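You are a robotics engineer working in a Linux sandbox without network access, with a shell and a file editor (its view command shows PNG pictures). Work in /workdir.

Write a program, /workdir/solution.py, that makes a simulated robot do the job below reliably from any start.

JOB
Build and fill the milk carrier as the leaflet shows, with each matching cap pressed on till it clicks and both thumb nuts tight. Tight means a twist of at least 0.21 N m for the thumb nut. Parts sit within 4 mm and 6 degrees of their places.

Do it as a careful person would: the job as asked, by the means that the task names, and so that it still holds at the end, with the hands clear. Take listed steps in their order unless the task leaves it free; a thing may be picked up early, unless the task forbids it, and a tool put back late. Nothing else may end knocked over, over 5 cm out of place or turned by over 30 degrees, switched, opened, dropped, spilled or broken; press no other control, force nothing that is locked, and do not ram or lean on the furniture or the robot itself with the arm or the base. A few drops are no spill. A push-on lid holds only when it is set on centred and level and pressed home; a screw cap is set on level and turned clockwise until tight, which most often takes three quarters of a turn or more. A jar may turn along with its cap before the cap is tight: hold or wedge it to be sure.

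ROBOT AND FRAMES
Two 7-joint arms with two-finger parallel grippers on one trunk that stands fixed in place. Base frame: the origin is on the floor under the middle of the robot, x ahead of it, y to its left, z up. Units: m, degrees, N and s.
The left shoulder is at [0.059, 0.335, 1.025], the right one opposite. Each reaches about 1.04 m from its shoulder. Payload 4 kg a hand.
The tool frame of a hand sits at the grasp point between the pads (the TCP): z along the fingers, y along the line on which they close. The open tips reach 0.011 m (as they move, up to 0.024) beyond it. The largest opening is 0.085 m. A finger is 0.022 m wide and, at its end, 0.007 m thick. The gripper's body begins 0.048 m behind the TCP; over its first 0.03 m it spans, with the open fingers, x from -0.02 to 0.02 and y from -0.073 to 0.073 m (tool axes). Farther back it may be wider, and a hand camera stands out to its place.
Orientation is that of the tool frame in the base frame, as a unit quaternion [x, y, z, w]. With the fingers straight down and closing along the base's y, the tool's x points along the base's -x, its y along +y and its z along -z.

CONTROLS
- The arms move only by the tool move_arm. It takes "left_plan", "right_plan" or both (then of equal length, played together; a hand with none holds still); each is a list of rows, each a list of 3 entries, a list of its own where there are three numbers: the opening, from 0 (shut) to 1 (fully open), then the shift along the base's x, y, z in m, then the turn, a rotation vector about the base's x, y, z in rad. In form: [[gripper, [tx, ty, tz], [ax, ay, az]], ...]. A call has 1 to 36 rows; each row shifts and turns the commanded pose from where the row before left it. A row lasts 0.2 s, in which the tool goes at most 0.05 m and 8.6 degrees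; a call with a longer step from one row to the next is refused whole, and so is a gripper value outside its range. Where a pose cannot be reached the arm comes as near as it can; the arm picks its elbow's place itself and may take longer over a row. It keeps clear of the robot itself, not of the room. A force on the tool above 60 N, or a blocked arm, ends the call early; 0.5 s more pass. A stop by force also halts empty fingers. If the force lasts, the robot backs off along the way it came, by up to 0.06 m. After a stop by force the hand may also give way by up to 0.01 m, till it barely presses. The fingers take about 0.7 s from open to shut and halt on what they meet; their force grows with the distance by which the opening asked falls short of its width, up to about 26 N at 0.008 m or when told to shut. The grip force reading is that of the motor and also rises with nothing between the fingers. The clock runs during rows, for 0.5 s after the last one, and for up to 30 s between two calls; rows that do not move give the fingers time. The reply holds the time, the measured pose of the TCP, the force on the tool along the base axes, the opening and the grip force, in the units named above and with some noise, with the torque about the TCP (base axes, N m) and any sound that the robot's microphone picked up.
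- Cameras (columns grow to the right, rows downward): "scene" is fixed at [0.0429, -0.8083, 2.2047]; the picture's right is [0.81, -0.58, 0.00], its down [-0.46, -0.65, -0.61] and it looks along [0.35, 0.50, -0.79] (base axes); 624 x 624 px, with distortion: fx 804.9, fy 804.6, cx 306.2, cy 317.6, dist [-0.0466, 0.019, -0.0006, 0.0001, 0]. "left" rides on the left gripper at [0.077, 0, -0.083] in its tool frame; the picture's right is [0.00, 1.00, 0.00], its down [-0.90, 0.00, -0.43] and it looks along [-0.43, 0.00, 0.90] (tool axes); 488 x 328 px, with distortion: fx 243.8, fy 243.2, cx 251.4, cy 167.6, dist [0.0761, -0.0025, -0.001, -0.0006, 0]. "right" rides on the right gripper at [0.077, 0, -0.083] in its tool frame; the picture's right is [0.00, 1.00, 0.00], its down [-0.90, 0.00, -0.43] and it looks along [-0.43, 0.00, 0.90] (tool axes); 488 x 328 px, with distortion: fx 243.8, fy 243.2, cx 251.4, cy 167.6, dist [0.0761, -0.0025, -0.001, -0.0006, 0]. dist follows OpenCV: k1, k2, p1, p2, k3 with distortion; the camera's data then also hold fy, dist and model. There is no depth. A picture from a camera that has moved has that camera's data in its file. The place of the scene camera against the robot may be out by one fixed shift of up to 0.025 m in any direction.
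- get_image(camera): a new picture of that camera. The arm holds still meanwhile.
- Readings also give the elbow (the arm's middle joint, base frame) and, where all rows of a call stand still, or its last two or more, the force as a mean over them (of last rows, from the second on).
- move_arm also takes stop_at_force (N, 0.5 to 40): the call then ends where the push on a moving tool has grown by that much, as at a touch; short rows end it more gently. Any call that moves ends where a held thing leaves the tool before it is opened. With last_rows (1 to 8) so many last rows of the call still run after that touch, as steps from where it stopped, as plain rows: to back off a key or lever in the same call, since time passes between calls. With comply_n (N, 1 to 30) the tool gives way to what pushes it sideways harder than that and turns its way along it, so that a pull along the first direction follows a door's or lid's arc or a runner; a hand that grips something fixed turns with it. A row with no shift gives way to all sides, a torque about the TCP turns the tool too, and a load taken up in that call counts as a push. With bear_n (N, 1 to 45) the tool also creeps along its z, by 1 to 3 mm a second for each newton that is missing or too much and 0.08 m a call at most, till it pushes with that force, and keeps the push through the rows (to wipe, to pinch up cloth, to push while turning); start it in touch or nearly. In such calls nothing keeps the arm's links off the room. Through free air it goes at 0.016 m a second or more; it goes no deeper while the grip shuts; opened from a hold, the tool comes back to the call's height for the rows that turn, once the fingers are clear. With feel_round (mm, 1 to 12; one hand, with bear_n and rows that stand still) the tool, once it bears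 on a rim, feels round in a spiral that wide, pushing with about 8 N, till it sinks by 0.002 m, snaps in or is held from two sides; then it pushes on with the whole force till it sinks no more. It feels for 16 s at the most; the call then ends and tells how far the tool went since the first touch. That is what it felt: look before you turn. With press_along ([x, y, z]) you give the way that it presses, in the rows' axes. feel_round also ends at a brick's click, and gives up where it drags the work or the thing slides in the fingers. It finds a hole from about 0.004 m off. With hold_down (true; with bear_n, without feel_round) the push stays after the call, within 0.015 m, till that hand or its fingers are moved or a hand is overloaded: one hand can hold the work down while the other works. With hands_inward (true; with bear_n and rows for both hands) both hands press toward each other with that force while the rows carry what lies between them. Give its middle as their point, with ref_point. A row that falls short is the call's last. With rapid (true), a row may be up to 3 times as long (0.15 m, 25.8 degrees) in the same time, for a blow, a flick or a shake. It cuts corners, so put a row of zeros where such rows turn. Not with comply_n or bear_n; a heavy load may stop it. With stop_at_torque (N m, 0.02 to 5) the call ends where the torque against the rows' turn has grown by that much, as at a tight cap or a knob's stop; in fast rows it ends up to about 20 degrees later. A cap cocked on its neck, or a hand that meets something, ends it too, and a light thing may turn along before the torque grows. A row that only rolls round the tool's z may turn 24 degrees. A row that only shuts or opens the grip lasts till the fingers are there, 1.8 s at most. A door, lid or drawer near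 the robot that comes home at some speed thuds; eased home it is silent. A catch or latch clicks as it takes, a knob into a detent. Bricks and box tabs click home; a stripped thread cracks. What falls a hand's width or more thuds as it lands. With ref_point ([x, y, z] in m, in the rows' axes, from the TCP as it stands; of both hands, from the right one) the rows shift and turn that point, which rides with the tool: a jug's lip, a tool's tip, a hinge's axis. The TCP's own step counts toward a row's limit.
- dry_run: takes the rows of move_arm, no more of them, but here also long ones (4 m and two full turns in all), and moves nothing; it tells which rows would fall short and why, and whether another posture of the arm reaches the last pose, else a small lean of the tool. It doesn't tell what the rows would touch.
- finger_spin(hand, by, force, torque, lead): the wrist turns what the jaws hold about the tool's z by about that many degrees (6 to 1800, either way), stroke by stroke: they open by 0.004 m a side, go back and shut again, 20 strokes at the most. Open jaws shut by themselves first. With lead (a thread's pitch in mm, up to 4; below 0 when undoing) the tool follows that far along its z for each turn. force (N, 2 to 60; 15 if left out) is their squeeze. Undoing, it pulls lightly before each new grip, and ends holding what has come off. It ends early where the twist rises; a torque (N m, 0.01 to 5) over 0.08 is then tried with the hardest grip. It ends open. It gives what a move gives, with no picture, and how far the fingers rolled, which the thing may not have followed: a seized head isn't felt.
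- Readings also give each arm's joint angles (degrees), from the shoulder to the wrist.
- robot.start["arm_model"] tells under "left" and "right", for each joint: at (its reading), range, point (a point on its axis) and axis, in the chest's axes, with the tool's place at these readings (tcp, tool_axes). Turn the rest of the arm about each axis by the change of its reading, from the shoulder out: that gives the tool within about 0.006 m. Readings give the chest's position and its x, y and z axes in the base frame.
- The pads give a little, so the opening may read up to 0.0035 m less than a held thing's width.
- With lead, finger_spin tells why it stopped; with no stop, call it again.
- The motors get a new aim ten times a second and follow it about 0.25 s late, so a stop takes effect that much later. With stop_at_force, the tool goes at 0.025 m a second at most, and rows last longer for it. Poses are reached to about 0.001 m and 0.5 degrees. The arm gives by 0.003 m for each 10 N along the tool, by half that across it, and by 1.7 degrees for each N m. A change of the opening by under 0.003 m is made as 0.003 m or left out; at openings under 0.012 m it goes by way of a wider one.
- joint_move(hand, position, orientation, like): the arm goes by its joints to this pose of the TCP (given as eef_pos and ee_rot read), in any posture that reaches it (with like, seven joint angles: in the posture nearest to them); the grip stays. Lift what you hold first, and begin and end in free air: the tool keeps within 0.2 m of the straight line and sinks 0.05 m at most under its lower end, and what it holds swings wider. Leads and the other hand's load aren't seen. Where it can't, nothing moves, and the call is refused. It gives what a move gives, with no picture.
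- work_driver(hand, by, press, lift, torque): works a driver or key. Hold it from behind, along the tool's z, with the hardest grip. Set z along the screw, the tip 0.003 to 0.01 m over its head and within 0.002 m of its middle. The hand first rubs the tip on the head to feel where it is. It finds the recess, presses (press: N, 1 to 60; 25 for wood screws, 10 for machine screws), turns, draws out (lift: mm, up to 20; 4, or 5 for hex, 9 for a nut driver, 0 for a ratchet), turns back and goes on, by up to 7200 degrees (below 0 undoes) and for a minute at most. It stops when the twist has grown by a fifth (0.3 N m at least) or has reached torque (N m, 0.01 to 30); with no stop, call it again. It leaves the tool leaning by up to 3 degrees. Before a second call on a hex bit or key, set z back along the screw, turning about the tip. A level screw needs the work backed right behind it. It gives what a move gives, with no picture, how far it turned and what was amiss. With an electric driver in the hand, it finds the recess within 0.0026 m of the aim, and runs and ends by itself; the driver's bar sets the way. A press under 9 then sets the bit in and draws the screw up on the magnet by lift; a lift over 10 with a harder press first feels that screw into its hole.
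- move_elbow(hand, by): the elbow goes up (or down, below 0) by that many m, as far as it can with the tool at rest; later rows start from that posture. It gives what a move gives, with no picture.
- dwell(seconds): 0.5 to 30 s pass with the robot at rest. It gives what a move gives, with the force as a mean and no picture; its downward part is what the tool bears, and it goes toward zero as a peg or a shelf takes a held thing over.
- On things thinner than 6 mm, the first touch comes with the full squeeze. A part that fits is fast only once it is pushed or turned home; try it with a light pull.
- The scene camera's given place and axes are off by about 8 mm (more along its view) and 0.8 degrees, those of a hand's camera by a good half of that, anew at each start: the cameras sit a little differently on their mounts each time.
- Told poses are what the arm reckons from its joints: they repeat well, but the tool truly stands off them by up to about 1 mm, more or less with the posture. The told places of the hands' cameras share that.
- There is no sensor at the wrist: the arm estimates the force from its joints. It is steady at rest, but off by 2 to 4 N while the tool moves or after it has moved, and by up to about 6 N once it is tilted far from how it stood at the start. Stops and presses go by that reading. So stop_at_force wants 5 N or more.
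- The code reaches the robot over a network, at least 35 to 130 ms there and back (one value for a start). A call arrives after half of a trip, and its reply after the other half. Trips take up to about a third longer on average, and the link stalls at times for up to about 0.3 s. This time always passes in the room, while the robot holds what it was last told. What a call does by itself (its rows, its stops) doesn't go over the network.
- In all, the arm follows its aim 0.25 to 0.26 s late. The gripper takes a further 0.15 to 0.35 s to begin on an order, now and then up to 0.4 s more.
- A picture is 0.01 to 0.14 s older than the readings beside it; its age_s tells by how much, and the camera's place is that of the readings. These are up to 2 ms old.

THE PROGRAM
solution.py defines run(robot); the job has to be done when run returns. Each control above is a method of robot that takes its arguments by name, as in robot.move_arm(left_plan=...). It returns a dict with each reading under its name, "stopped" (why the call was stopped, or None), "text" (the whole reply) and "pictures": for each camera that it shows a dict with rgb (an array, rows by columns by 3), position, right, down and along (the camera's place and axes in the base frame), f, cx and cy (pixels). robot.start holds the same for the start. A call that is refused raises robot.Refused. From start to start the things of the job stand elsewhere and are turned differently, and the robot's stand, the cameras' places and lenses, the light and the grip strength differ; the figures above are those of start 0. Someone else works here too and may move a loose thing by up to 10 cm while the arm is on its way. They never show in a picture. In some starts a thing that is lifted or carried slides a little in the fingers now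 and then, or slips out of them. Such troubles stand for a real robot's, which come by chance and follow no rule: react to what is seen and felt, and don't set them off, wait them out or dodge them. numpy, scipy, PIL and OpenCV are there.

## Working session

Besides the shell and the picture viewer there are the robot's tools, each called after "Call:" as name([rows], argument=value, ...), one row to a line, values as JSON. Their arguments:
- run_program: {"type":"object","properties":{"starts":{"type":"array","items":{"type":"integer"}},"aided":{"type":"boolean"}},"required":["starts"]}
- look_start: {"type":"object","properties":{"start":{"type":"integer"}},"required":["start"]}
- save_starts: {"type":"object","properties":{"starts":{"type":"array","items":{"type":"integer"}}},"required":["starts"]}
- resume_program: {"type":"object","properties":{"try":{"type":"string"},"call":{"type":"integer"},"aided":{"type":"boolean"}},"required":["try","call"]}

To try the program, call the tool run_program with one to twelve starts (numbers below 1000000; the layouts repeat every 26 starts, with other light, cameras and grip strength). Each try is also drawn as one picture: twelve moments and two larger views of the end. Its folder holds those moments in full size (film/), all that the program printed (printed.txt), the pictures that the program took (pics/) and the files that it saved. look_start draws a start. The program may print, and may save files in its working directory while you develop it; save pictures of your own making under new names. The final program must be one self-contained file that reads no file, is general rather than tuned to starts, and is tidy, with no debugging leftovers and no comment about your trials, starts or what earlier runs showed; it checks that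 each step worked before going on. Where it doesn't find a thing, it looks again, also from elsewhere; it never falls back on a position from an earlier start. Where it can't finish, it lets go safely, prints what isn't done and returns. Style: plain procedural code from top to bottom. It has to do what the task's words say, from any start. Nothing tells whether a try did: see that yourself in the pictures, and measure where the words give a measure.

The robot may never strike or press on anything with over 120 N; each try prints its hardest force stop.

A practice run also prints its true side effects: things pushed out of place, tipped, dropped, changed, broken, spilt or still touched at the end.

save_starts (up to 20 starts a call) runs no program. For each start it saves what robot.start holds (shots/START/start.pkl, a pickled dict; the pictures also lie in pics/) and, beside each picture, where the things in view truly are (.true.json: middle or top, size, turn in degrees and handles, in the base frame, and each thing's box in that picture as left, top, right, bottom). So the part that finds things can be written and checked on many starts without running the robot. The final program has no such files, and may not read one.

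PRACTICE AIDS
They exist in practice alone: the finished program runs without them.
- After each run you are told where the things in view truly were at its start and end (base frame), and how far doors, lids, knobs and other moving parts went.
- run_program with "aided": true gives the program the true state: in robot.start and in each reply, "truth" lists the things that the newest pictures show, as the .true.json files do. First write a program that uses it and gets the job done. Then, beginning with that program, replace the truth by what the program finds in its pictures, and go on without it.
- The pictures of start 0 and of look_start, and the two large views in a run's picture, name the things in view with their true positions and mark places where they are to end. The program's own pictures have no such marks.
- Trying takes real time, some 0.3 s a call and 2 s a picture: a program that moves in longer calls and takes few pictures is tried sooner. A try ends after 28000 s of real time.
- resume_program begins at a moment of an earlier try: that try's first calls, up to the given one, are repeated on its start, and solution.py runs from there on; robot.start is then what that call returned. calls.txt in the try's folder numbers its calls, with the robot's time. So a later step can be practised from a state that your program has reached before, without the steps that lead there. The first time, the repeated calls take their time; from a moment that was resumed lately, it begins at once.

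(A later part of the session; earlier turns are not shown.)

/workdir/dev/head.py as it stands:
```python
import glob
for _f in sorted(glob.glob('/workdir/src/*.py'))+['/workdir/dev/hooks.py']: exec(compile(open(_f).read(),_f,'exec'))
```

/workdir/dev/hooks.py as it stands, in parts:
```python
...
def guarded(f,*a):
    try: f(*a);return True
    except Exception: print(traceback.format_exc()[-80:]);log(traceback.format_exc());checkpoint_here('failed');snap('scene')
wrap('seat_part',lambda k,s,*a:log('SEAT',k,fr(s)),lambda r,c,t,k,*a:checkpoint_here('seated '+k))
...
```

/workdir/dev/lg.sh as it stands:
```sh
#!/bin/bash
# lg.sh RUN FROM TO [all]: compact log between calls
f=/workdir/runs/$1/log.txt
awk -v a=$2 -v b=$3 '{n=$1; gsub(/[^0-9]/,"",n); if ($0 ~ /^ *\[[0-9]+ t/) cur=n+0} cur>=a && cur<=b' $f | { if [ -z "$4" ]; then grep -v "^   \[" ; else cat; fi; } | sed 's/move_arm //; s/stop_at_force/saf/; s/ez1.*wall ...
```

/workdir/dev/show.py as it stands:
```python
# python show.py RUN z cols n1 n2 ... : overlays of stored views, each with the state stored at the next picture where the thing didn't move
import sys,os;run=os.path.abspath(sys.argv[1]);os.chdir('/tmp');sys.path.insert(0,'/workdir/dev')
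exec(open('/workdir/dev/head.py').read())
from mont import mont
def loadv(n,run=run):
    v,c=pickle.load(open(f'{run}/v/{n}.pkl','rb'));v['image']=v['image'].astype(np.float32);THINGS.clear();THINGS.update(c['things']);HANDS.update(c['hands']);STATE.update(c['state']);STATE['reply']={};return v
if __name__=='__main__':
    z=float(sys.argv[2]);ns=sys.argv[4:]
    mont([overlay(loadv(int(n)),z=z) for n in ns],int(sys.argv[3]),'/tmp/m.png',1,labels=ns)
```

Call:
run_program(starts=[26,27,28,32,38,41,42,44,45,48], aided=true)

```text
start 26: the program ran to its end; ended at 408 s after 239 calls; force stops 0; side effects: none; picture: runs/021_start26/film.png
truly, at the start (base frame, m): carrier floor middle [0.697, 0.019, 0.844], turned -92.0 degrees; end board middle [0.756, 0.425, 0.835], turned -91.0 degrees; side board middle [0.753, 0.334, 0.78], turned -1.0 degrees; short divider middle [0.751, 0.228, 0.775], turned -91.0 degrees; freezer block middle [0.607, -0.35, 0.792], turned 117.0 degrees; end board middle [0.754, 0.377, 0.835], turned -91.0 degrees; side board middle [0.752, 0.3, 0.78], turned -1.0 degrees; short divider middle [0.75, 0.196, 0.775], turned -91.0 degrees; freezer block middle [0.765, -0.275, 0.792], turned -89.0 degrees; long divider middle [0.751, 0.264, 0.775], turned -1.0 degrees; handle bar middle [0.826, 0.037, 0.748], turned -89.0 degrees; plain milk bottle middle [0.693, -0.352, 0.81], turned 51.0 degrees; cacao milk bottle middle [0.706, -0.207, 0.81], turned 111.0 degrees; cacao milk bottle middle [0.617, -0.241, 0.81], turned 54.0 degrees; plain milk bottle middle [0.804, -0.158, 0.81], turned -90.0 degrees; thumb nut middle [0.549, -0.106, 0.748], turned -88.0 degrees
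truly, at the end (base frame, m): carrier floor middle [0.602, 0.023, 0.844], turned -86.0 degrees; end board middle [0.595, 0.111, 0.833], turned 94.0 degrees; side board middle [0.753, 0.334, 0.78], turned -1.0 degrees; short divider middle [0.751, 0.228, 0.775], turned -91.0 degrees; freezer block middle [0.607, -0.35, 0.792], turned 117.0 degrees; end board middle [0.609, -0.065, 0.833], turned -86.0 degrees; side board middle [0.752, 0.3, 0.78], turned -1.0 degrees; short divider middle [0.75, 0.196, 0.775], turned -91.0 degrees; freezer block middle [0.765, -0.275, 0.792], turned -89.0 degrees; long divider middle [0.598, 0.018, 0.787], turned -49.0 degrees; handle bar middle [0.796, 0.033, 0.748], turned -76.0 degrees; plain milk bottle middle [0.693, -0.352, 0.81], turned 51.0 degrees; cacao milk bottle middle [0.706, -0.207, 0.81], turned 111.0 degrees; cacao milk bottle middle [0.617, -0.241, 0.81], turned 54.0 degrees; plain milk bottle middle [0.804, -0.158, 0.81], turned -90.0 degrees; thumb nut middle [0.524, -0.299, 0.748], turned -118.0 degrees
WD 224
DROP long divider 232
e(f"the {THINGS[name]['kind']} fell")
<run_path>.Trouble: the long divider fell

[239] [46] 77 {'plan': 14.091955738999978}

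start 27: the program ran to its end; ended at 1202 s after 646 calls; force stops 0; side effects: none; picture: runs/021_start27/film.png
truly, at the start (base frame, m): carrier floor middle [0.714, -0.01, 0.844], turned -94.0 degrees; end board middle [0.765, 0.395, 0.835], turned -95.0 degrees; side board middle [0.757, 0.304, 0.78], turned -5.0 degrees; short divider middle [0.749, 0.198, 0.775], turned -95.0 degrees; freezer block middle [0.537, 0.012, 0.792], turned -137.0 degrees; end board middle [0.761, 0.347, 0.835], turned -95.0 degrees; side board middle [0.755, 0.27, 0.78], turned -5.0 degrees; short divider middle [0.746, 0.167, 0.775], turned -95.0 degrees; freezer block middle [0.756, -0.21, 0.792], turned 126.0 degrees; long divider middle [0.752, 0.234, 0.775], turned -5.0 degrees; handle bar middle [0.861, -0.057, 0.748], turned -92.0 degrees; plain milk bottle middle [0.632, -0.219, 0.81], turned -82.0 degrees; cacao milk bottle middle [0.566, -0.312, 0.81], turned 36.0 degrees; cacao milk bottle middle [0.806, -0.325, 0.81], turned -79.0 degrees; plain milk bottle middle [0.644, -0.402, 0.81], turned -4.0 degrees; thumb nut middle [0.569, 0.09, 0.748], turned -23.0 degrees
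truly, at the end (base frame, m): carrier floor middle [0.603, -0.001, 0.844], turned -86.0 degrees; end board middle [0.596, 0.087, 0.833], turned 94.0 degrees; side board middle [0.535, -0.007, 0.792], turned -85.0 degrees; short divider middle [0.605, -0.019, 0.787], turned -85.0 degrees; freezer block middle [0.568, -0.005, 0.809], turned -85.0 degrees; end board middle [0.61, -0.089, 0.833], turned -85.0 degrees; side board middle [0.672, 0.005, 0.792], turned -86.0 degrees; short divider middle [0.602, 0.017, 0.787], turned -85.0 degrees; freezer block middle [0.638, 0.001, 0.809], turned 95.0 degrees; long divider middle [0.604, -0.001, 0.787], turned -85.0 degrees; handle bar middle [0.604, -0.001, 0.924], turned -86.0 degrees; plain milk bottle middle [0.642, -0.048, 0.827], turned -34.0 degrees; cacao milk bottle middle [0.573, -0.054, 0.827], turned 130.0 degrees; cacao milk bottle middle [0.635, 0.052, 0.827], turned 1.0 degrees; plain milk bottle middle [0.566, 0.045, 0.827], turned 55.0 degrees; thumb nut middle [0.611, -0.108, 0.943], turned 162.0 degrees
{of_kind} could not be seated")
<run_path>.Trouble: the nut could not be seated

[646] [152] 185 {'plan': 61.34833997799996}

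start 28: the program ran to its end; ended at 799 s after 401 calls; force stops 0; side effects: carry cap0 is still touched; picture: runs/021_start28/film.png
truly, at the start (base frame, m): carrier floor middle [0.709, -0.08, 0.844], turned -89.0 degrees; end board middle [0.696, 0.335, 0.835], turned -88.0 degrees; side board middle [0.699, 0.244, 0.78], turned 2.0 degrees; short divider middle [0.703, 0.139, 0.775], turned -88.0 degrees; freezer block middle [0.574, -0.255, 0.792], turned 35.0 degrees; end board middle [0.698, 0.287, 0.835], turned -88.0 degrees; side board middle [0.701, 0.21, 0.78], turned 2.0 degrees; short divider middle [0.704, 0.107, 0.775], turned -88.0 degrees; freezer block middle [0.683, -0.357, 0.792], turned 18.0 degrees; long divider middle [0.702, 0.175, 0.775], turned 2.0 degrees; handle bar middle [0.882, -0.102, 0.748], turned -93.0 degrees; plain milk bottle middle [0.77, -0.306, 0.81], turned -171.0 degrees; cacao milk bottle middle [0.675, -0.448, 0.81], turned 50.0 degrees; cacao milk bottle middle [0.574, -0.391, 0.81], turned -102.0 degrees; plain milk bottle middle [0.559, -0.495, 0.81], turned 145.0 degrees; thumb nut middle [0.503, -0.208, 0.748], turned 30.0 degrees
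truly, at the end (base frame, m): carrier floor middle [0.603, -0.066, 0.844], turned -86.0 degrees; end board middle [0.609, -0.154, 0.833], turned -86.0 degrees; side board middle [0.672, -0.062, 0.792], turned -86.0 degrees; short divider middle [0.605, -0.084, 0.787], turned -86.0 degrees; freezer block middle [0.64, -0.064, 0.809], turned 93.0 degrees; end board middle [0.598, 0.022, 0.833], turned 94.0 degrees; side board middle [0.535, -0.071, 0.792], turned -87.0 degrees; short divider middle [0.602, -0.048, 0.787], turned -86.0 degrees; freezer block middle [0.568, -0.068, 0.809], turned 94.0 degrees; long divider middle [0.604, -0.067, 0.787], turned -86.0 degrees; handle bar middle [0.843, -0.093, 0.748], turned -110.0 degrees; plain milk bottle middle [0.564, -0.018, 0.827], turned -107.0 degrees; cacao milk bottle middle [0.636, -0.014, 0.827], turned 159.0 degrees; cacao milk bottle middle [0.571, -0.119, 0.827], turned -8.0 degrees; plain milk bottle middle [0.642, -0.114, 0.827], turned -137.0 degrees; thumb nut middle [0.664, -0.259, 0.748], turned 15.0 degrees
ind']} is not where it was")
<run_path>.Trouble: the bottle is not where it was

[401] [99] 135 {'plan': 39.64567554500003}

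start 32: the program ran to its end; ended at 1218 s after 628 calls; force stops 0; side effects: none; picture: runs/021_start32/film.png
truly, at the start (base frame, m): carrier floor middle [0.703, -0.03, 0.844], turned -90.0 degrees; end board middle [0.686, 0.374, 0.835], turned -89.0 degrees; side board middle [0.687, 0.283, 0.78], turned 1.0 degrees; short divider middle [0.688, 0.177, 0.775], turned -89.0 degrees; freezer block middle [0.542, -0.19, 0.792], turned -37.0 degrees; end board middle [0.686, 0.326, 0.835], turned -89.0 degrees; side board middle [0.687, 0.249, 0.78], turned 1.0 degrees; short divider middle [0.688, 0.145, 0.775], turned -89.0 degrees; freezer block middle [0.764, -0.349, 0.792], turned -78.0 degrees; long divider middle [0.687, 0.213, 0.775], turned 1.0 degrees; handle bar middle [0.831, 0.114, 0.748], turned 95.0 degrees; plain milk bottle middle [0.815, -0.23, 0.81], turned -100.0 degrees; cacao milk bottle middle [0.675, -0.321, 0.81], turned -55.0 degrees; cacao milk bottle middle [0.686, -0.215, 0.81], turned -167.0 degrees; plain milk bottle middle [0.578, -0.359, 0.81], turned -159.0 degrees; thumb nut middle [0.552, -0.047, 0.748], turned 66.0 degrees
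truly, at the end (base frame, m): carrier floor middle [0.604, -0.028, 0.844], turned -86.0 degrees; end board middle [0.598, 0.06, 0.833], turned 94.0 degrees; side board middle [0.672, -0.023, 0.792], turned -86.0 degrees; short divider middle [0.605, -0.045, 0.787], turned -86.0 degrees; freezer block middle [0.568, -0.03, 0.809], turned -86.0 degrees; end board middle [0.61, -0.115, 0.833], turned -86.0 degrees; side board middle [0.535, -0.032, 0.792], turned -86.0 degrees; short divider middle [0.602, -0.009, 0.787], turned -86.0 degrees; freezer block middle [0.639, -0.025, 0.809], turned -86.0 degrees; handle bar middle [0.604, -0.027, 0.924], turned 94.0 degrees; plain milk bottle middle [0.564, 0.02, 0.827], turned -52.0 degrees; cacao milk bottle middle [0.635, 0.025, 0.827], turned 25.0 degrees; cacao milk bottle middle [0.572, -0.08, 0.827], turned -88.0 degrees; plain milk bottle middle [0.642, -0.077, 0.827], turned -95.0 degrees; thumb nut middle [0.604, -0.25, 0.748], turned 22.0 degrees; thumb nut middle [0.611, -0.135, 0.943], turned -66.0 degrees
{of_kind} could not be seated")
<run_path>.Trouble: the nut could not be seated

[628] [156] 205 {'plan': 72.38534858400013}

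start 38: the program ran to its end; ended at 597 s after 305 calls; force stops 0; side effects: carry cap1 is still touched; picture: runs/021_start38/film.png
truly, at the start (base frame, m): carrier floor middle [0.441, -0.624, 0.844], turned -135.0 degrees; end board middle [0.778, -0.339, 0.835], turned -131.0 degrees; side board middle [0.718, -0.408, 0.78], turned -41.0 degrees; short divider middle [0.648, -0.487, 0.775], turned -131.0 degrees; freezer block middle [0.234, -0.899, 0.792], turned -151.0 degrees; end board middle [0.746, -0.375, 0.835], turned -131.0 degrees; side board middle [0.695, -0.433, 0.78], turned -41.0 degrees; short divider middle [0.627, -0.512, 0.775], turned -131.0 degrees; freezer block middle [0.192, -0.628, 0.792], turned 6.0 degrees; long divider middle [0.672, -0.46, 0.775], turned -41.0 degrees; handle bar middle [0.557, -0.689, 0.748], turned -129.0 degrees; plain milk bottle middle [0.363, -0.475, 0.81], turned -80.0 degrees; cacao milk bottle middle [0.145, -0.732, 0.81], turned -88.0 degrees; cacao milk bottle middle [0.333, -0.808, 0.81], turned -107.0 degrees; plain milk bottle middle [0.281, -0.55, 0.81], turned 119.0 degrees; thumb nut middle [0.424, -0.433, 0.748], turned 126.0 degrees
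truly, at the end (base frame, m): carrier floor middle [0.441, -0.624, 0.844], turned -135.0 degrees; end board middle [0.503, -0.562, 0.833], turned 45.0 degrees; side board middle [0.392, -0.576, 0.792], turned 45.0 degrees; short divider middle [0.454, -0.612, 0.787], turned -135.0 degrees; freezer block middle [0.465, -0.649, 0.809], turned -135.0 degrees; end board middle [0.379, -0.687, 0.833], turned -135.0 degrees; side board middle [0.49, -0.673, 0.792], turned 45.0 degrees; short divider middle [0.428, -0.637, 0.787], turned -135.0 degrees; freezer block middle [0.415, -0.599, 0.809], turned 45.0 degrees; long divider middle [0.441, -0.624, 0.787], turned 45.0 degrees; handle bar middle [0.557, -0.689, 0.748], turned -129.0 degrees; plain milk bottle middle [0.43, -0.686, 0.827], turned -35.0 degrees; cacao milk bottle middle [0.38, -0.635, 0.827], turned -118.0 degrees; cacao milk bottle middle [0.502, -0.614, 0.827], turned -153.0 degrees; plain milk bottle middle [0.453, -0.563, 0.827], turned 178.0 degrees; thumb nut middle [0.424, -0.433, 0.748], turned 126.0 degrees
ind']} is not where it was")
<run_path>.Trouble: the bottle is not where it was

[305] [73] 104 {'plan': 28.733977540000026}

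start 41: the program ran to its end; ended at 575 s after 307 calls; force stops 0; side effects: none; picture: runs/021_start41/film.png
truly, at the start (base frame, m): carrier floor middle [0.624, 0.441, 0.844], turned -45.0 degrees; end board middle [0.356, 0.735, 0.835], turned -44.0 degrees; side board middle [0.421, 0.672, 0.78], turned 46.0 degrees; short divider middle [0.497, 0.598, 0.775], turned -44.0 degrees; freezer block middle [0.578, 0.31, 0.792], turned -149.0 degrees; end board middle [0.39, 0.702, 0.835], turned -44.0 degrees; side board middle [0.445, 0.648, 0.78], turned 46.0 degrees; short divider middle [0.519, 0.575, 0.775], turned -44.0 degrees; freezer block middle [0.666, 0.151, 0.792], turned -158.0 degrees; long divider middle [0.471, 0.623, 0.775], turned 46.0 degrees; handle bar middle [0.698, 0.601, 0.748], turned -49.0 degrees; plain milk bottle middle [0.743, 0.2, 0.81], turned 163.0 degrees; cacao milk bottle middle [0.937, 0.211, 0.81], turned -48.0 degrees; cacao milk bottle middle [0.782, 0.067, 0.81], turned -141.0 degrees; plain milk bottle middle [0.873, 0.394, 0.81], turned -179.0 degrees; thumb nut middle [0.692, 0.274, 0.748], turned -35.0 degrees
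truly, at the end (base frame, m): carrier floor middle [0.624, 0.441, 0.844], turned -45.0 degrees; end board middle [0.562, 0.503, 0.833], turned 135.0 degrees; short divider middle [0.637, 0.428, 0.787], turned -45.0 degrees; freezer block middle [0.599, 0.415, 0.809], turned -45.0 degrees; end board middle [0.686, 0.378, 0.833], turned -45.0 degrees; side board middle [0.575, 0.391, 0.792], turned -45.0 degrees; freezer block middle [0.65, 0.465, 0.809], turned -46.0 degrees; handle bar middle [0.698, 0.601, 0.748], turned -49.0 degrees; plain milk bottle middle [0.684, 0.43, 0.827], turned 133.0 degrees; cacao milk bottle middle [0.634, 0.38, 0.827], turned -49.0 degrees; cacao milk bottle middle [0.613, 0.501, 0.827], turned -157.0 degrees; plain milk bottle middle [0.563, 0.452, 0.827], turned -74.0 degrees; thumb nut middle [0.692, 0.274, 0.748], turned -35.0 degrees; thumb nut middle [0.622, 0.248, 0.748], turned 44.0 degrees; green cap middle [0.393, 0.414, 0.748], turned -131.0 degrees; red cap middle [0.291, 0.804, 0.748], turned -57.0 degrees
ed (upper arm on something outside); the commanded pose is now the measured one

[307] [70] 86 {'plan': 16.231517787}

start 42: the program ran to its end; ended at 294 s after 133 calls; force stops 0; side effects: none; picture: runs/021_start42/film.png
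truly, at the start (base frame, m): carrier floor middle [0.703, -0.08, 0.844], turned -90.0 degrees; end board middle [0.747, 0.322, 0.835], turned -92.0 degrees; side board middle [0.744, 0.231, 0.78], turned -2.0 degrees; short divider middle [0.74, 0.125, 0.775], turned -92.0 degrees; freezer block middle [0.544, -0.058, 0.792], turned -81.0 degrees; end board middle [0.745, 0.274, 0.835], turned -92.0 degrees; side board middle [0.742, 0.197, 0.78], turned -2.0 degrees; short divider middle [0.739, 0.093, 0.775], turned -92.0 degrees; freezer block middle [0.784, -0.379, 0.792], turned -34.0 degrees; long divider middle [0.741, 0.161, 0.775], turned -2.0 degrees; handle bar middle [0.824, -0.184, 0.748], turned 92.0 degrees; plain milk bottle middle [0.833, -0.468, 0.81], turned -127.0 degrees; cacao milk bottle middle [0.747, -0.297, 0.81], turned 73.0 degrees; cacao milk bottle middle [0.694, -0.376, 0.81], turned -177.0 degrees; plain milk bottle middle [0.554, -0.409, 0.81], turned 178.0 degrees; thumb nut middle [0.572, -0.307, 0.748], turned -45.0 degrees
truly, at the end (base frame, m): carrier floor middle [0.603, -0.079, 0.844], turned -86.0 degrees; end board middle [0.609, -0.167, 0.833], turned -86.0 degrees; side board middle [0.744, 0.231, 0.78], turned -2.0 degrees; short divider middle [0.74, 0.125, 0.775], turned -92.0 degrees; freezer block middle [0.683, -0.481, 0.792], turned -90.0 degrees; end board middle [0.597, 0.008, 0.833], turned 94.0 degrees; side board middle [0.742, 0.197, 0.78], turned -2.0 degrees; short divider middle [0.739, 0.093, 0.775], turned -92.0 degrees; freezer block middle [0.784, -0.379, 0.792], turned -34.0 degrees; long divider middle [0.742, 0.161, 0.775], turned -2.0 degrees; handle bar middle [0.776, -0.196, 0.748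], turned 115.0 degrees; plain milk bottle middle [0.833, -0.468, 0.81], turned -127.0 degrees; cacao milk bottle middle [0.747, -0.297, 0.81], turned 73.0 degrees; cacao milk bottle middle [0.694, -0.376, 0.81], turned -177.0 degrees; plain milk bottle middle [0.554, -0.409, 0.81], turned 178.0 degrees; thumb nut middle [0.572, -0.307, 0.748], turned -45.0 degrees
DROP long divider 126
e(f"the {THINGS[name]['kind']} fell")
<run_path>.Trouble: the long divider fell

[133] [39] 77 {'plan': 9.435943096999978}

start 44: the program ran to its end; ended at 1315 s after 498 calls; force stops 0; side effects: none; picture: runs/021_start44/film.png
truly, at the start (base frame, m): carrier floor middle [0.668, -0.097, 0.844], turned -85.0 degrees; end board middle [0.7, 0.347, 0.835], turned -82.0 degrees; side board middle [0.713, 0.257, 0.78], turned 8.0 degrees; short divider middle [0.728, 0.152, 0.775], turned -82.0 degrees; freezer block middle [0.581, -0.333, 0.792], turned -153.0 degrees; end board middle [0.707, 0.299, 0.835], turned -82.0 degrees; side board middle [0.718, 0.223, 0.78], turned 8.0 degrees; short divider middle [0.733, 0.12, 0.775], turned -82.0 degrees; freezer block middle [0.515, -0.272, 0.792], turned 168.0 degrees; long divider middle [0.723, 0.187, 0.775], turned 8.0 degrees; handle bar middle [0.884, -0.136, 0.748], turned 89.0 degrees; plain milk bottle middle [0.758, -0.436, 0.81], turned 65.0 degrees; cacao milk bottle middle [0.657, -0.454, 0.81], turned 53.0 degrees; cacao milk bottle middle [0.503, -0.189, 0.81], turned 69.0 degrees; plain milk bottle middle [0.537, -0.416, 0.81], turned -79.0 degrees; thumb nut middle [0.552, 0.24, 0.748], turned 46.0 degrees
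truly, at the end (base frame, m): carrier floor middle [0.604, -0.063, 0.844], turned -86.0 degrees; end board middle [0.61, -0.152, 0.833], turned -86.0 degrees; side board middle [0.673, -0.058, 0.792], turned -86.0 degrees; short divider middle [0.605, -0.082, 0.787], turned -86.0 degrees; freezer block middle [0.64, -0.061, 0.809], turned -86.0 degrees; end board middle [0.598, 0.025, 0.833], turned 94.0 degrees; side board middle [0.536, -0.069, 0.792], turned -86.0 degrees; short divider middle [0.603, -0.046, 0.787], turned -86.0 degrees; freezer block middle [0.569, -0.066, 0.809], turned 94.0 degrees; long divider middle [0.604, -0.064, 0.787], turned -86.0 degrees; handle bar middle [0.604, -0.064, 0.924], turned 94.0 degrees; plain milk bottle middle [0.566, -0.016, 0.827], turned 143.0 degrees; cacao milk bottle middle [0.572, -0.117, 0.827], turned 162.0 degrees; cacao milk bottle middle [0.636, -0.011, 0.827], turned 148.0 degrees; plain milk bottle middle [0.645, -0.111, 0.827], turned -1.0 degrees; thumb nut middle [0.597, 0.044, 0.94], turned -44.0 degrees
[498] [116] 156 {'plan': 44.23408232600008}

start 45: the program ran to its end; ended at 1194 s after 447 calls; force stops 0; side effects: none; picture: runs/021_start45/film.png
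truly, at the start (base frame, m): carrier floor middle [0.396, -0.601, 0.844], turned -131.0 degrees; end board middle [0.698, -0.332, 0.835], turned -135.0 degrees; side board middle [0.634, -0.397, 0.78], turned -45.0 degrees; short divider middle [0.559, -0.472, 0.775], turned -135.0 degrees; freezer block middle [0.187, -0.695, 0.792], turned 137.0 degrees; end board middle [0.664, -0.366, 0.835], turned -135.0 degrees; side board middle [0.61, -0.421, 0.78], turned -45.0 degrees; short divider middle [0.537, -0.495, 0.775], turned -135.0 degrees; freezer block middle [0.211, -0.945, 0.792], turned -120.0 degrees; long divider middle [0.585, -0.446, 0.775], turned -45.0 degrees; handle bar middle [0.525, -0.709, 0.748], turned -134.0 degrees; plain milk bottle middle [0.353, -0.812, 0.81], turned -23.0 degrees; cacao milk bottle middle [0.128, -0.624, 0.81], turned -24.0 degrees; cacao milk bottle middle [0.306, -0.927, 0.81], turned -149.0 degrees; plain milk bottle middle [0.075, -0.692, 0.81], turned 29.0 degrees; thumb nut middle [0.268, -0.723, 0.748], turned -126.0 degrees
truly, at the end (base frame, m): carrier floor middle [0.396, -0.601, 0.844], turned -131.0 degrees; end board middle [0.454, -0.536, 0.833], turned 49.0 degrees; side board middle [0.344, -0.557, 0.792], turned 48.0 degrees; short divider middle [0.407, -0.588, 0.787], turned -132.0 degrees; freezer block middle [0.368, -0.579, 0.809], turned -131.0 degrees; end board middle [0.337, -0.668, 0.833], turned -131.0 degrees; side board middle [0.448, -0.647, 0.792], turned 48.0 degrees; short divider middle [0.383, -0.615, 0.787], turned -132.0 degrees; freezer block middle [0.422, -0.625, 0.809], turned -132.0 degrees; long divider middle [0.395, -0.602, 0.787], turned 49.0 degrees; handle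 bar middle [0.396, -0.601, 0.924], turned -132.0 degrees; plain milk bottle middle [0.388, -0.664, 0.827], turned 56.0 degrees; cacao milk bottle middle [0.335, -0.616, 0.827], turned -50.0 degrees; cacao milk bottle middle [0.455, -0.587, 0.827], turned 169.0 degrees; plain milk bottle middle [0.402, -0.541, 0.827], turned 137.0 degrees; thumb nut middle [0.467, -0.52, 0.94], turned 149.0 degrees
[447] [103] 119 {'plan': 32.696124424}

start 48: the program ran to its end; ended at 1261 s after 459 calls; force stops 0; side effects: none; picture: runs/021_start48/film.png
truly, at the start (base frame, m): carrier floor middle [0.426, -0.626, 0.844], turned -141.0 degrees; end board middle [0.715, -0.335, 0.835], turned -134.0 degrees; side board middle [0.652, -0.4, 0.78], turned -44.0 degrees; short divider middle [0.577, -0.475, 0.775], turned -134.0 degrees; freezer block middle [0.294, -0.537, 0.792], turned 4.0 degrees; end board middle [0.682, -0.369, 0.835], turned -134.0 degrees; side board middle [0.628, -0.424, 0.78], turned -44.0 degrees; short divider middle [0.555, -0.498, 0.775], turned -134.0 degrees; freezer block middle [0.087, -0.765, 0.792], turned -104.0 degrees; long divider middle [0.603, -0.45, 0.775], turned -44.0 degrees; handle bar middle [0.63, -0.653, 0.748], turned 42.0 degrees; plain milk bottle middle [0.295, -0.93, 0.81], turned -27.0 degrees; cacao milk bottle middle [0.211, -0.676, 0.81], turned -118.0 degrees; cacao milk bottle middle [0.386, -0.869, 0.81], turned 163.0 degrees; plain milk bottle middle [0.276, -0.764, 0.81], turned -140.0 degrees; thumb nut middle [0.518, -0.761, 0.748], turned 31.0 degrees
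truly, at the end (base frame, m): carrier floor middle [0.427, -0.626, 0.844], turned -141.0 degrees; end board middle [0.495, -0.571, 0.833], turned 39.0 degrees; side board middle [0.383, -0.573, 0.792], turned 39.0 degrees; short divider middle [0.412, -0.638, 0.787], turned -141.0 degrees; freezer block middle [0.404, -0.599, 0.809], turned -141.0 degrees; end board middle [0.358, -0.682, 0.833], turned -141.0 degrees; side board middle [0.471, -0.679, 0.792], turned 39.0 degrees; short divider middle [0.44, -0.616, 0.787], turned -141.0 degrees; freezer block middle [0.449, -0.654, 0.809], turned -141.0 degrees; long divider middle [0.427, -0.627, 0.787], turned 39.0 degrees; handle bar middle [0.426, -0.626, 0.924], turned 39.0 degrees; plain milk bottle middle [0.443, -0.568, 0.827], turned 58.0 degrees; cacao milk bottle middle [0.364, -0.631, 0.827], turned -169.0 degrees; cacao milk bottle middle [0.487, -0.622, 0.827], turned -101.0 degrees; plain milk bottle middle [0.409, -0.685, 0.827], turned -73.0 degrees; thumb nut middle [0.343, -0.694, 0.94], turned 25.0 degrees
[459] [115] 134 {'plan': 32.769070127999996}
```

```bash
cd /workdir; dev/lg.sh 021_start42 118 133 a | cut -c1-200; echo; dev/lg.sh 021_start26 165 239 a | grep -v "steered\|^   .*get_image" | awk 'NR<22 || NR>75' | cut -c1-190
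```

```text
[118 t272 p34] align floor [34] 0.003 share 0.77 d [-0.3,0.1,0] rot[0,0,0]
[118 t272 p34] align end board 1 [34] 0.003 share 0.68 d [0,-0.2,0] rot[0,0,0.1]
[119 t273 p34] CHECKPOINT 119 seated end board
[119 t273 p34] SEAT long divider [0,0,0] rot[0,0,90]
[119 t273 p34] TAKE long divider left 20.5 grip [-4.2,0,65.7] rot[179.3,0,15.7] to [602,-80.4,756] rot[0,0,-86.3]
   [120 t281] left 28 {} pos[729.5,159.2,937.6] F[1.1,0,0] op19.7 j7 -12.4   
   [122 t282] left 3 {} pos[729.2,159.6,851.2] F[1.1,-0.4,-1.3] op19.7 j7 -12.7   
[123 t282 p36] align rack [36] 0.003 share 0.84 d [0.1,0,0] rot[0,0,-0.1]
   [124 t285] left 10 {'saf': 8} pos[736.3,159.6,811.1] F[1.1,-1.2,0.3] op19.7 j7 -12.6   
   [125 t287] left 2 {} pos[736.3,159.7,811.3] F[1.2,-0.6,0.4] op11.9 j7 -12.7   
   [126 t288] left 5 {'saf': 20} pos[736.5,159.7,833.9] F[0.4,-0.9,-1.2] op6.1 j7 -12.6   
[126 t288 p36] DROPPED long divider [741,159.5,767.6] rot[0,-0.1,-2.1] floor [602,-80.4,756] rot[0,0,3.7] None
[127 t289 p36] CHECKPOINT 127 dropped
   [130 t291] left 2 {} pos[736.3,159.7,833.1] F[0.4,-0.8,-1.1] op20 j7 -12.6   
   [131 t293] left 5 {} pos[729.9,160.3,873.1] F[0.9,-1.1,-0.8] op20 j7 -12.6   
[131 t293 p38] Traceback (most recent call last):
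  File "/workdir/src/g_build.py",line 153,in seat_part
    if take(name,chosen) and bring(name,chosen["side"],base,np.linalg.inv(where) @ chosen["way"]):
       ~~~~^^^^^^^^^^^^^^
  File "/workdir/dev/hooks.py",line 51,in g
    r=f(*a,**k)
  File "/workdir/src/f_handle.py",line 68,in take
    check_held(side)
    ~~~~~~~~~~^^^^^^
  File "/workdir/src/e_look.py",line 13,in check_held
    raise Dropped(name)
<run_path>.Dropped: long divider

During handling of the above exception,another exception occurred:

Traceback (most recent call last):
  File "/workdir/dev/hooks.py",line 80,in guarded
    try: f(*a);return True
         ~^^^^
  File "/workdir/src/g_build.py",line 181,in build
    seat_part(*step)
    ~~~~~~~~~^^^^^^^
  File "/workdir/dev/hooks.py",line 51,in g
    r=f(*a,**k)
  File "/workdir/src/g_build.py",line 162,in seat_part
    recover(name,chosen["side"])
    ~~~~~~~^^^^^^^^^^^^^^^^^^^^^^
  File "/workdir/dev/hooks.py",line 51,in g
    r=f(*a,**k)
  File "/workdir/src/f_handle.py",line 122,in recover
    raise Trouble(f"the {THINGS[name]['kind']} fell")
<run_path>.Trouble: the long divider fell

[132 t294 p38] CHECKPOINT 132 failed

   [165 t336] left 5 {'saf': 8} pos[604.5,28.5,834.2] F[-1.6,-0.9,-1.3] op12.1 j7 67  stopped in row 3 
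[165 t336 p42] part [-0.7,0.4,12.9] rot[-0.1,-0.1,-0.1]
   [166 t336] left 1 {} pos[604.6,28.6,837.4] F[-1.2,-1.1,-1.9] op12.1 j7 66.9   
   [167 t337] left 1 {'saf': 8} pos[604.7,28.5,837] F[-1.5,-1.1,-2.1] op12.1 j7 66.9   
   [168 t338] left 1 {'saf': 8} pos[604.6,27.6,836.5] F[-3.3,-0.3,-1.4] op12.1 j7 67   
   [169 t339] left 1 {'saf': 8} pos[604.7,27.3,836.4] F[-3.1,0.2,-1.4] op12.1 j7 67   
   [170 t340] left 1 {'saf': 8} pos[605,27.5,835.9] F[-4.1,-0.2,-1.5] op12.1 j7 66.9   
   [171 t341] left 5 {'saf': 8} pos[605.1,27.7,834.2] F[-3.3,0.4,-0.8] op12.1 j7 66.9  stopped in row 4 
[171 t341 p42] part [0.3,1,12.9] rot[0,-0.2,-0.2]
   [172 t342] left 1 {} pos[605,28.3,835.6] F[-4.4,-0.4,-2.7] op12.1 j7 66.7   
   [173 t342] left 1 {'saf': 8} pos[604.3,28.2,837.4] F[0.4,-0.4,-0.8] op12.1 j7 66.4   
   [174 t343] left 1 {'saf': 8} pos[603.3,27,837.2] F[1,-1.6,-1.1] op12.1 j7 66.4   
   [175 t344] left 1 {'saf': 8} pos[603.3,27.6,836.9] F[2.2,-0.6,-0.1] op12.1 j7 66.6   
   [176 t345] left 1 {'saf': 8} pos[602.8,27.6,837] F[3.4,0.3,-0.4] op12.1 j7 66.8   
   [177 t346] left 6 {'saf': 8} pos[602.8,27.2,834.4] F[2,-0.2,0.3] op12.1 j7 66.6  stopped in row 4 
[177 t346 p42] part [0.4,-1.3,13.1] rot[0,0,-0.1]
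   [178 t347] left 1 {} pos[602.7,27.7,835.9] F[3.1,-0.9,-2.1] op12.1 j7 66.6   
   [179 t348] left 1 {'saf': 8} pos[604.1,26.1,837.8] F[-1.1,0.2,-0.9] op12.1 j7 66.4   
   [180 t349] left 1 {'saf': 8} pos[604.6,26.1,837.9] F[-2.5,0,-0.1] op12.1 j7 66.5   
   [181 t350] left 1 {'saf': 8} pos[605.1,26.3,836.8] F[-1.9,-0.2,0.8] op12.1 j7 66.6   
   [182 t352] left 6 {'saf': 8} pos[605.1,26.5,834.4] F[-1.1,-0.2,-1.3] op12.1 j7 66.7  stopped in row 4 
   [228 t398] left 8 {'saf': 8} pos[598.9,22.5,908.8] F[-0.1,-0.2,-1.2] op12.1 j7 36.9   
[229 t398 p43] align floor [43] 0.003 share 0.61 d [-2.2,-0.1,0] rot[0,0,0.1]
   [230 t400] left 2 {'saf': 8} pos[600.1,26.3,910] F[-1.3,-0.3,-1.5] op12.1 j7 37.1   
   [231 t400] left 1 {'saf': 8} pos[600.1,26.8,910] F[-0.3,0.8,-1.9] op12.1 j7 36.7   
   [232 t402] left 8 {'saf': 8} pos[599,22.6,903.9] F[0.8,0.4,-1.3] op0 j7 60.9  stopped in row 8 (left hand): the held thing left the tool; the commanded p 
[232 t402 p43] DROPPED long divider [599.6,17.9,838.6] rot[-0.4,-0.5,-83.1] floor [602.3,23.4,756] rot[0,0,4.6] None
[233 t404 p43] CHECKPOINT 233 dropped
   [236 t405] left 2 {} pos[599.1,22.6,903.9] F[0.5,-0.5,-1.4] op20.1 j7 60.8   
   [237 t407] left 5 {} pos[597.6,30.2,943.5] F[-0.9,-1.9,-1.6] op20.1 j7 60.5   
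[237 t407 p45] Traceback (most recent call last):
  File "/workdir/src/g_build.py",line 153,in seat_part
    if take(name,chosen) and bring(name,chosen["side"],base,np.linalg.inv(where) @ chosen["way"]):
                              ~~~~~^^^^^^^^^^^^^^^^^^^^^^^^^^^^^^^^^^^^^^^^^^^^^^^^^^^^^^^^^^^^^^^^^^
  File "/workdir/src/g_build.py",line 131,in bring
    if insert(side,base,way):
       ~~~~~~^^^^^^^^^^^^^^^^^
  File "/workdir/src/g_build.py",line 108,in insert
    check_held(side)
    ~~~~~~~~~~^^^^^^
  File "/workdir/src/e_look.py",line 13,in check_held
    raise Dropped(name)
<run_path>.Dropped: long divider

During handling of the above exception,another exception occurred:

Traceback (most recent call last):
  File "/workdir/dev/hooks.py",line 80,in guarded
    try: f(*a);return True
         ~^^^^
  File "/workdir/src/g_build.py",line 181,in build
    seat_part(*step)
    ~~~~~~~~~^^^^^^^
  File "/workdir/dev/hooks.py",line 51,in g
    r=f(*a,**k)
  File "/workdir/src/g_build.py",line 162,in seat_part
    recover(name,chosen["side"])
    ~~~~~~~^^^^^^^^^^^^^^^^^^^^^^
  File "/workdir/dev/hooks.py",line 51,in g
    r=f(*a,**k)
  File "/workdir/src/f_handle.py",line 122,in recover
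    raise Trouble(f"the {THINGS[name]['kind']} fell")
<run_path>.Trouble: the long divider fell

[238 t408 p45] CHECKPOINT 238 failed
```

```bash
cd /workdir && sed -i 's/log(traceback.format_exc())/log(traceback.format_exc().strip().split("\\n")[-1]);open("trace.txt","w").write(traceback.format_exc())/' dev/hooks.py; dev/lg.sh 021_start26 140 165 a | cut -c1-150; python dev/slid.py 021_start26 021_start42; python dev/show.py runs/021_start26 1.5 2 41 42 43 45
```

```text
   [140 t310] left 7 {'saf': 8} pos[604.3,27.3,902.9] F[0.3,0,-2.1] op12.1 j7 65.3   
[141 t310 p42] align floor [42] 0.003 share 0.62 d [0.1,0.3,0] rot[0,0,0.1]
[141 t310 p42] steered [0.4,0,-0.4] rot[-0.1,0,0]
   [142 t315] left 22 {'saf': 8} pos[604.6,27.2,834.4] F[0.3,-0.1,0.4] op12.1 j7 67.4  stopped in row 21 
[142 t315 p42] part [0.4,0.4,13.1] rot[-0.1,0.1,-0.1]
   [143 t316] left 1 {} pos[604.1,27.5,836.9] F[0.6,-2.3,-2.5] op12.1 j7 67.3   
[143 t316 p42] steered [0.1,-0.1,0.5] rot[-0.1,0.1,0]
   [144 t317] left 6 {'saf': 14} pos[604.5,27.5,834.4] F[-0.5,-0.4,-0.1] op12.1 j7 67.3  stopped in row 5 
[144 t317 p42] part [0.2,0.2,13.1] rot[-0.1,0,-0.1]
   [145 t318] left 1 {} pos[604.7,27.3,837.4] F[0.8,0.6,-1.4] op12.1 j7 67.2   
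   [146 t319] left 1 {'saf': 8} pos[604.7,27.3,836.9] F[0.8,0.7,-1.3] op12.1 j7 67.2   
   [147 t319] left 1 {'saf': 8} pos[604.3,27.3,836.5] F[1,0.5,-1.6] op12.1 j7 67.2   
   [148 t320] left 1 {'saf': 8} pos[604.3,27.3,836.6] F[1,0.7,-1.3] op12.1 j7 67.2   
   [149 t321] left 1 {'saf': 8} pos[604.9,28.2,836.5] F[-1,0,-0.5] op12.1 j7 67.5   
[149 t321 p42] steered [-0.4,-0.2,0.1] rot[-0.2,-0.1,-0.3]
   [150 t322] left 6 {'saf': 8} pos[604.8,28.1,834.5] F[-0.3,0.3,-0.5] op12.1 j7 67.4  stopped in row 4 
[150 t322 p42] part [-0.3,0.5,13.2] rot[-0.1,0,-0.3]
   [151 t323] left 1 {} pos[604.4,28.4,837.2] F[0.2,-2.2,-1.3] op12.1 j7 67.2   
   [152 t324] left 1 {'saf': 8} pos[604.4,28.3,837.1] F[0,-1.9,-1.1] op12.1 j7 67.2   
   [153 t325] left 1 {'saf': 8} pos[604.1,27,835.9] F[0.8,-2,-0.7] op12.1 j7 67   
   [154 t326] left 1 {'saf': 8} pos[603.9,27.9,836.7] F[0.4,-2.3,-0.6] op12.1 j7 67.1   
   [155 t326] left 1 {'saf': 8} pos[603.8,27.8,836.5] F[0.4,-2.2,-0.3] op12.1 j7 67.1   
[155 t326 p42] steered [-0.2,0.4,0.1] rot[-0.1,0.1,-0.1]
   [156 t328] left 6 {'saf': 8} pos[603.9,27.7,834.3] F[0.3,-0.2,-0.6] op12.1 j7 67.1  stopped in row 4 
[156 t328 p42] part [-0.1,-0.3,13] rot[-0.1,0.1,-0.1]
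   [157 t328] left 1 {} pos[603.5,27.4,837.3] F[-0.4,0.2,-1.7] op12.1 j7 66.9   
   [158 t329] left 1 {'saf': 8} pos[604.1,27.1,837.2] F[0.1,-0.2,-1.6] op12.1 j7 66.9   
   [159 t330] left 1 {'saf': 8} pos[603.9,26.9,836.7] F[-0.1,0.4,-1.6] op12.1 j7 66.9   
   [160 t331] left 1 {'saf': 8} pos[604,26.8,836.2] F[-0.2,0.3,-1.8] op12.1 j7 66.9   
   [161 t332] left 1 {'saf': 8} pos[604.3,26.1,836] F[-1,1.9,-1.5] op12.1 j7 66.8   
[161 t332 p42] steered [0.2,0,-0.4] rot[-0.1,0.1,0]
   [162 t333] left 5 {'saf': 8} pos[604.1,26.1,834.2] F[-0.5,0.8,-0.2] op12.1 j7 66.8  stopped in row 3 
[162 t333 p42] part [1.5,-0.2,12.9] rot[-0.1,0.1,-0.1]
   [163 t334] left 1 {} pos[604.3,26.1,837.3] F[-0.7,0.1,-2.6] op12.1 j7 66.7   
   [164 t334] left 1 {'saf': 8} pos[604.2,28.8,836] F[0.7,-2.1,-1.8] op12.1 j7 67.1   
[164 t334 p42] steered [0.3,0.1,-0.4] rot[-0.1,-0.1,0]
   [165 t336] left 5 {'saf': 8} pos[604.5,28.5,834.2] F[-1.6,-0.9,-1.3] op12.1 j7 67  stopped in row 3 
[165 t336 p42] part [-0.7,0.4,12.9] rot[-0.1,-0.1,-0.1]
021_start26 22:nut 2 [0,0,0] T1; 32:end b [0,-1, 0]; 33:end b [0,0,0]; 36:end b [-1,0,-3] T1; 37:end b [-1,0,-3] T1; 41:long  [-1,0,-12]; 42:long  [0,0,-12]; 43:long  [-1,-1,-17] T2
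021_start42 18:block [0,0, 0]; 28:end b [-5,0,-4] T5; 29:end b [-4,-1,-4]; 32:end b [0,0,0]; 33:end b [0,1, 0]
```

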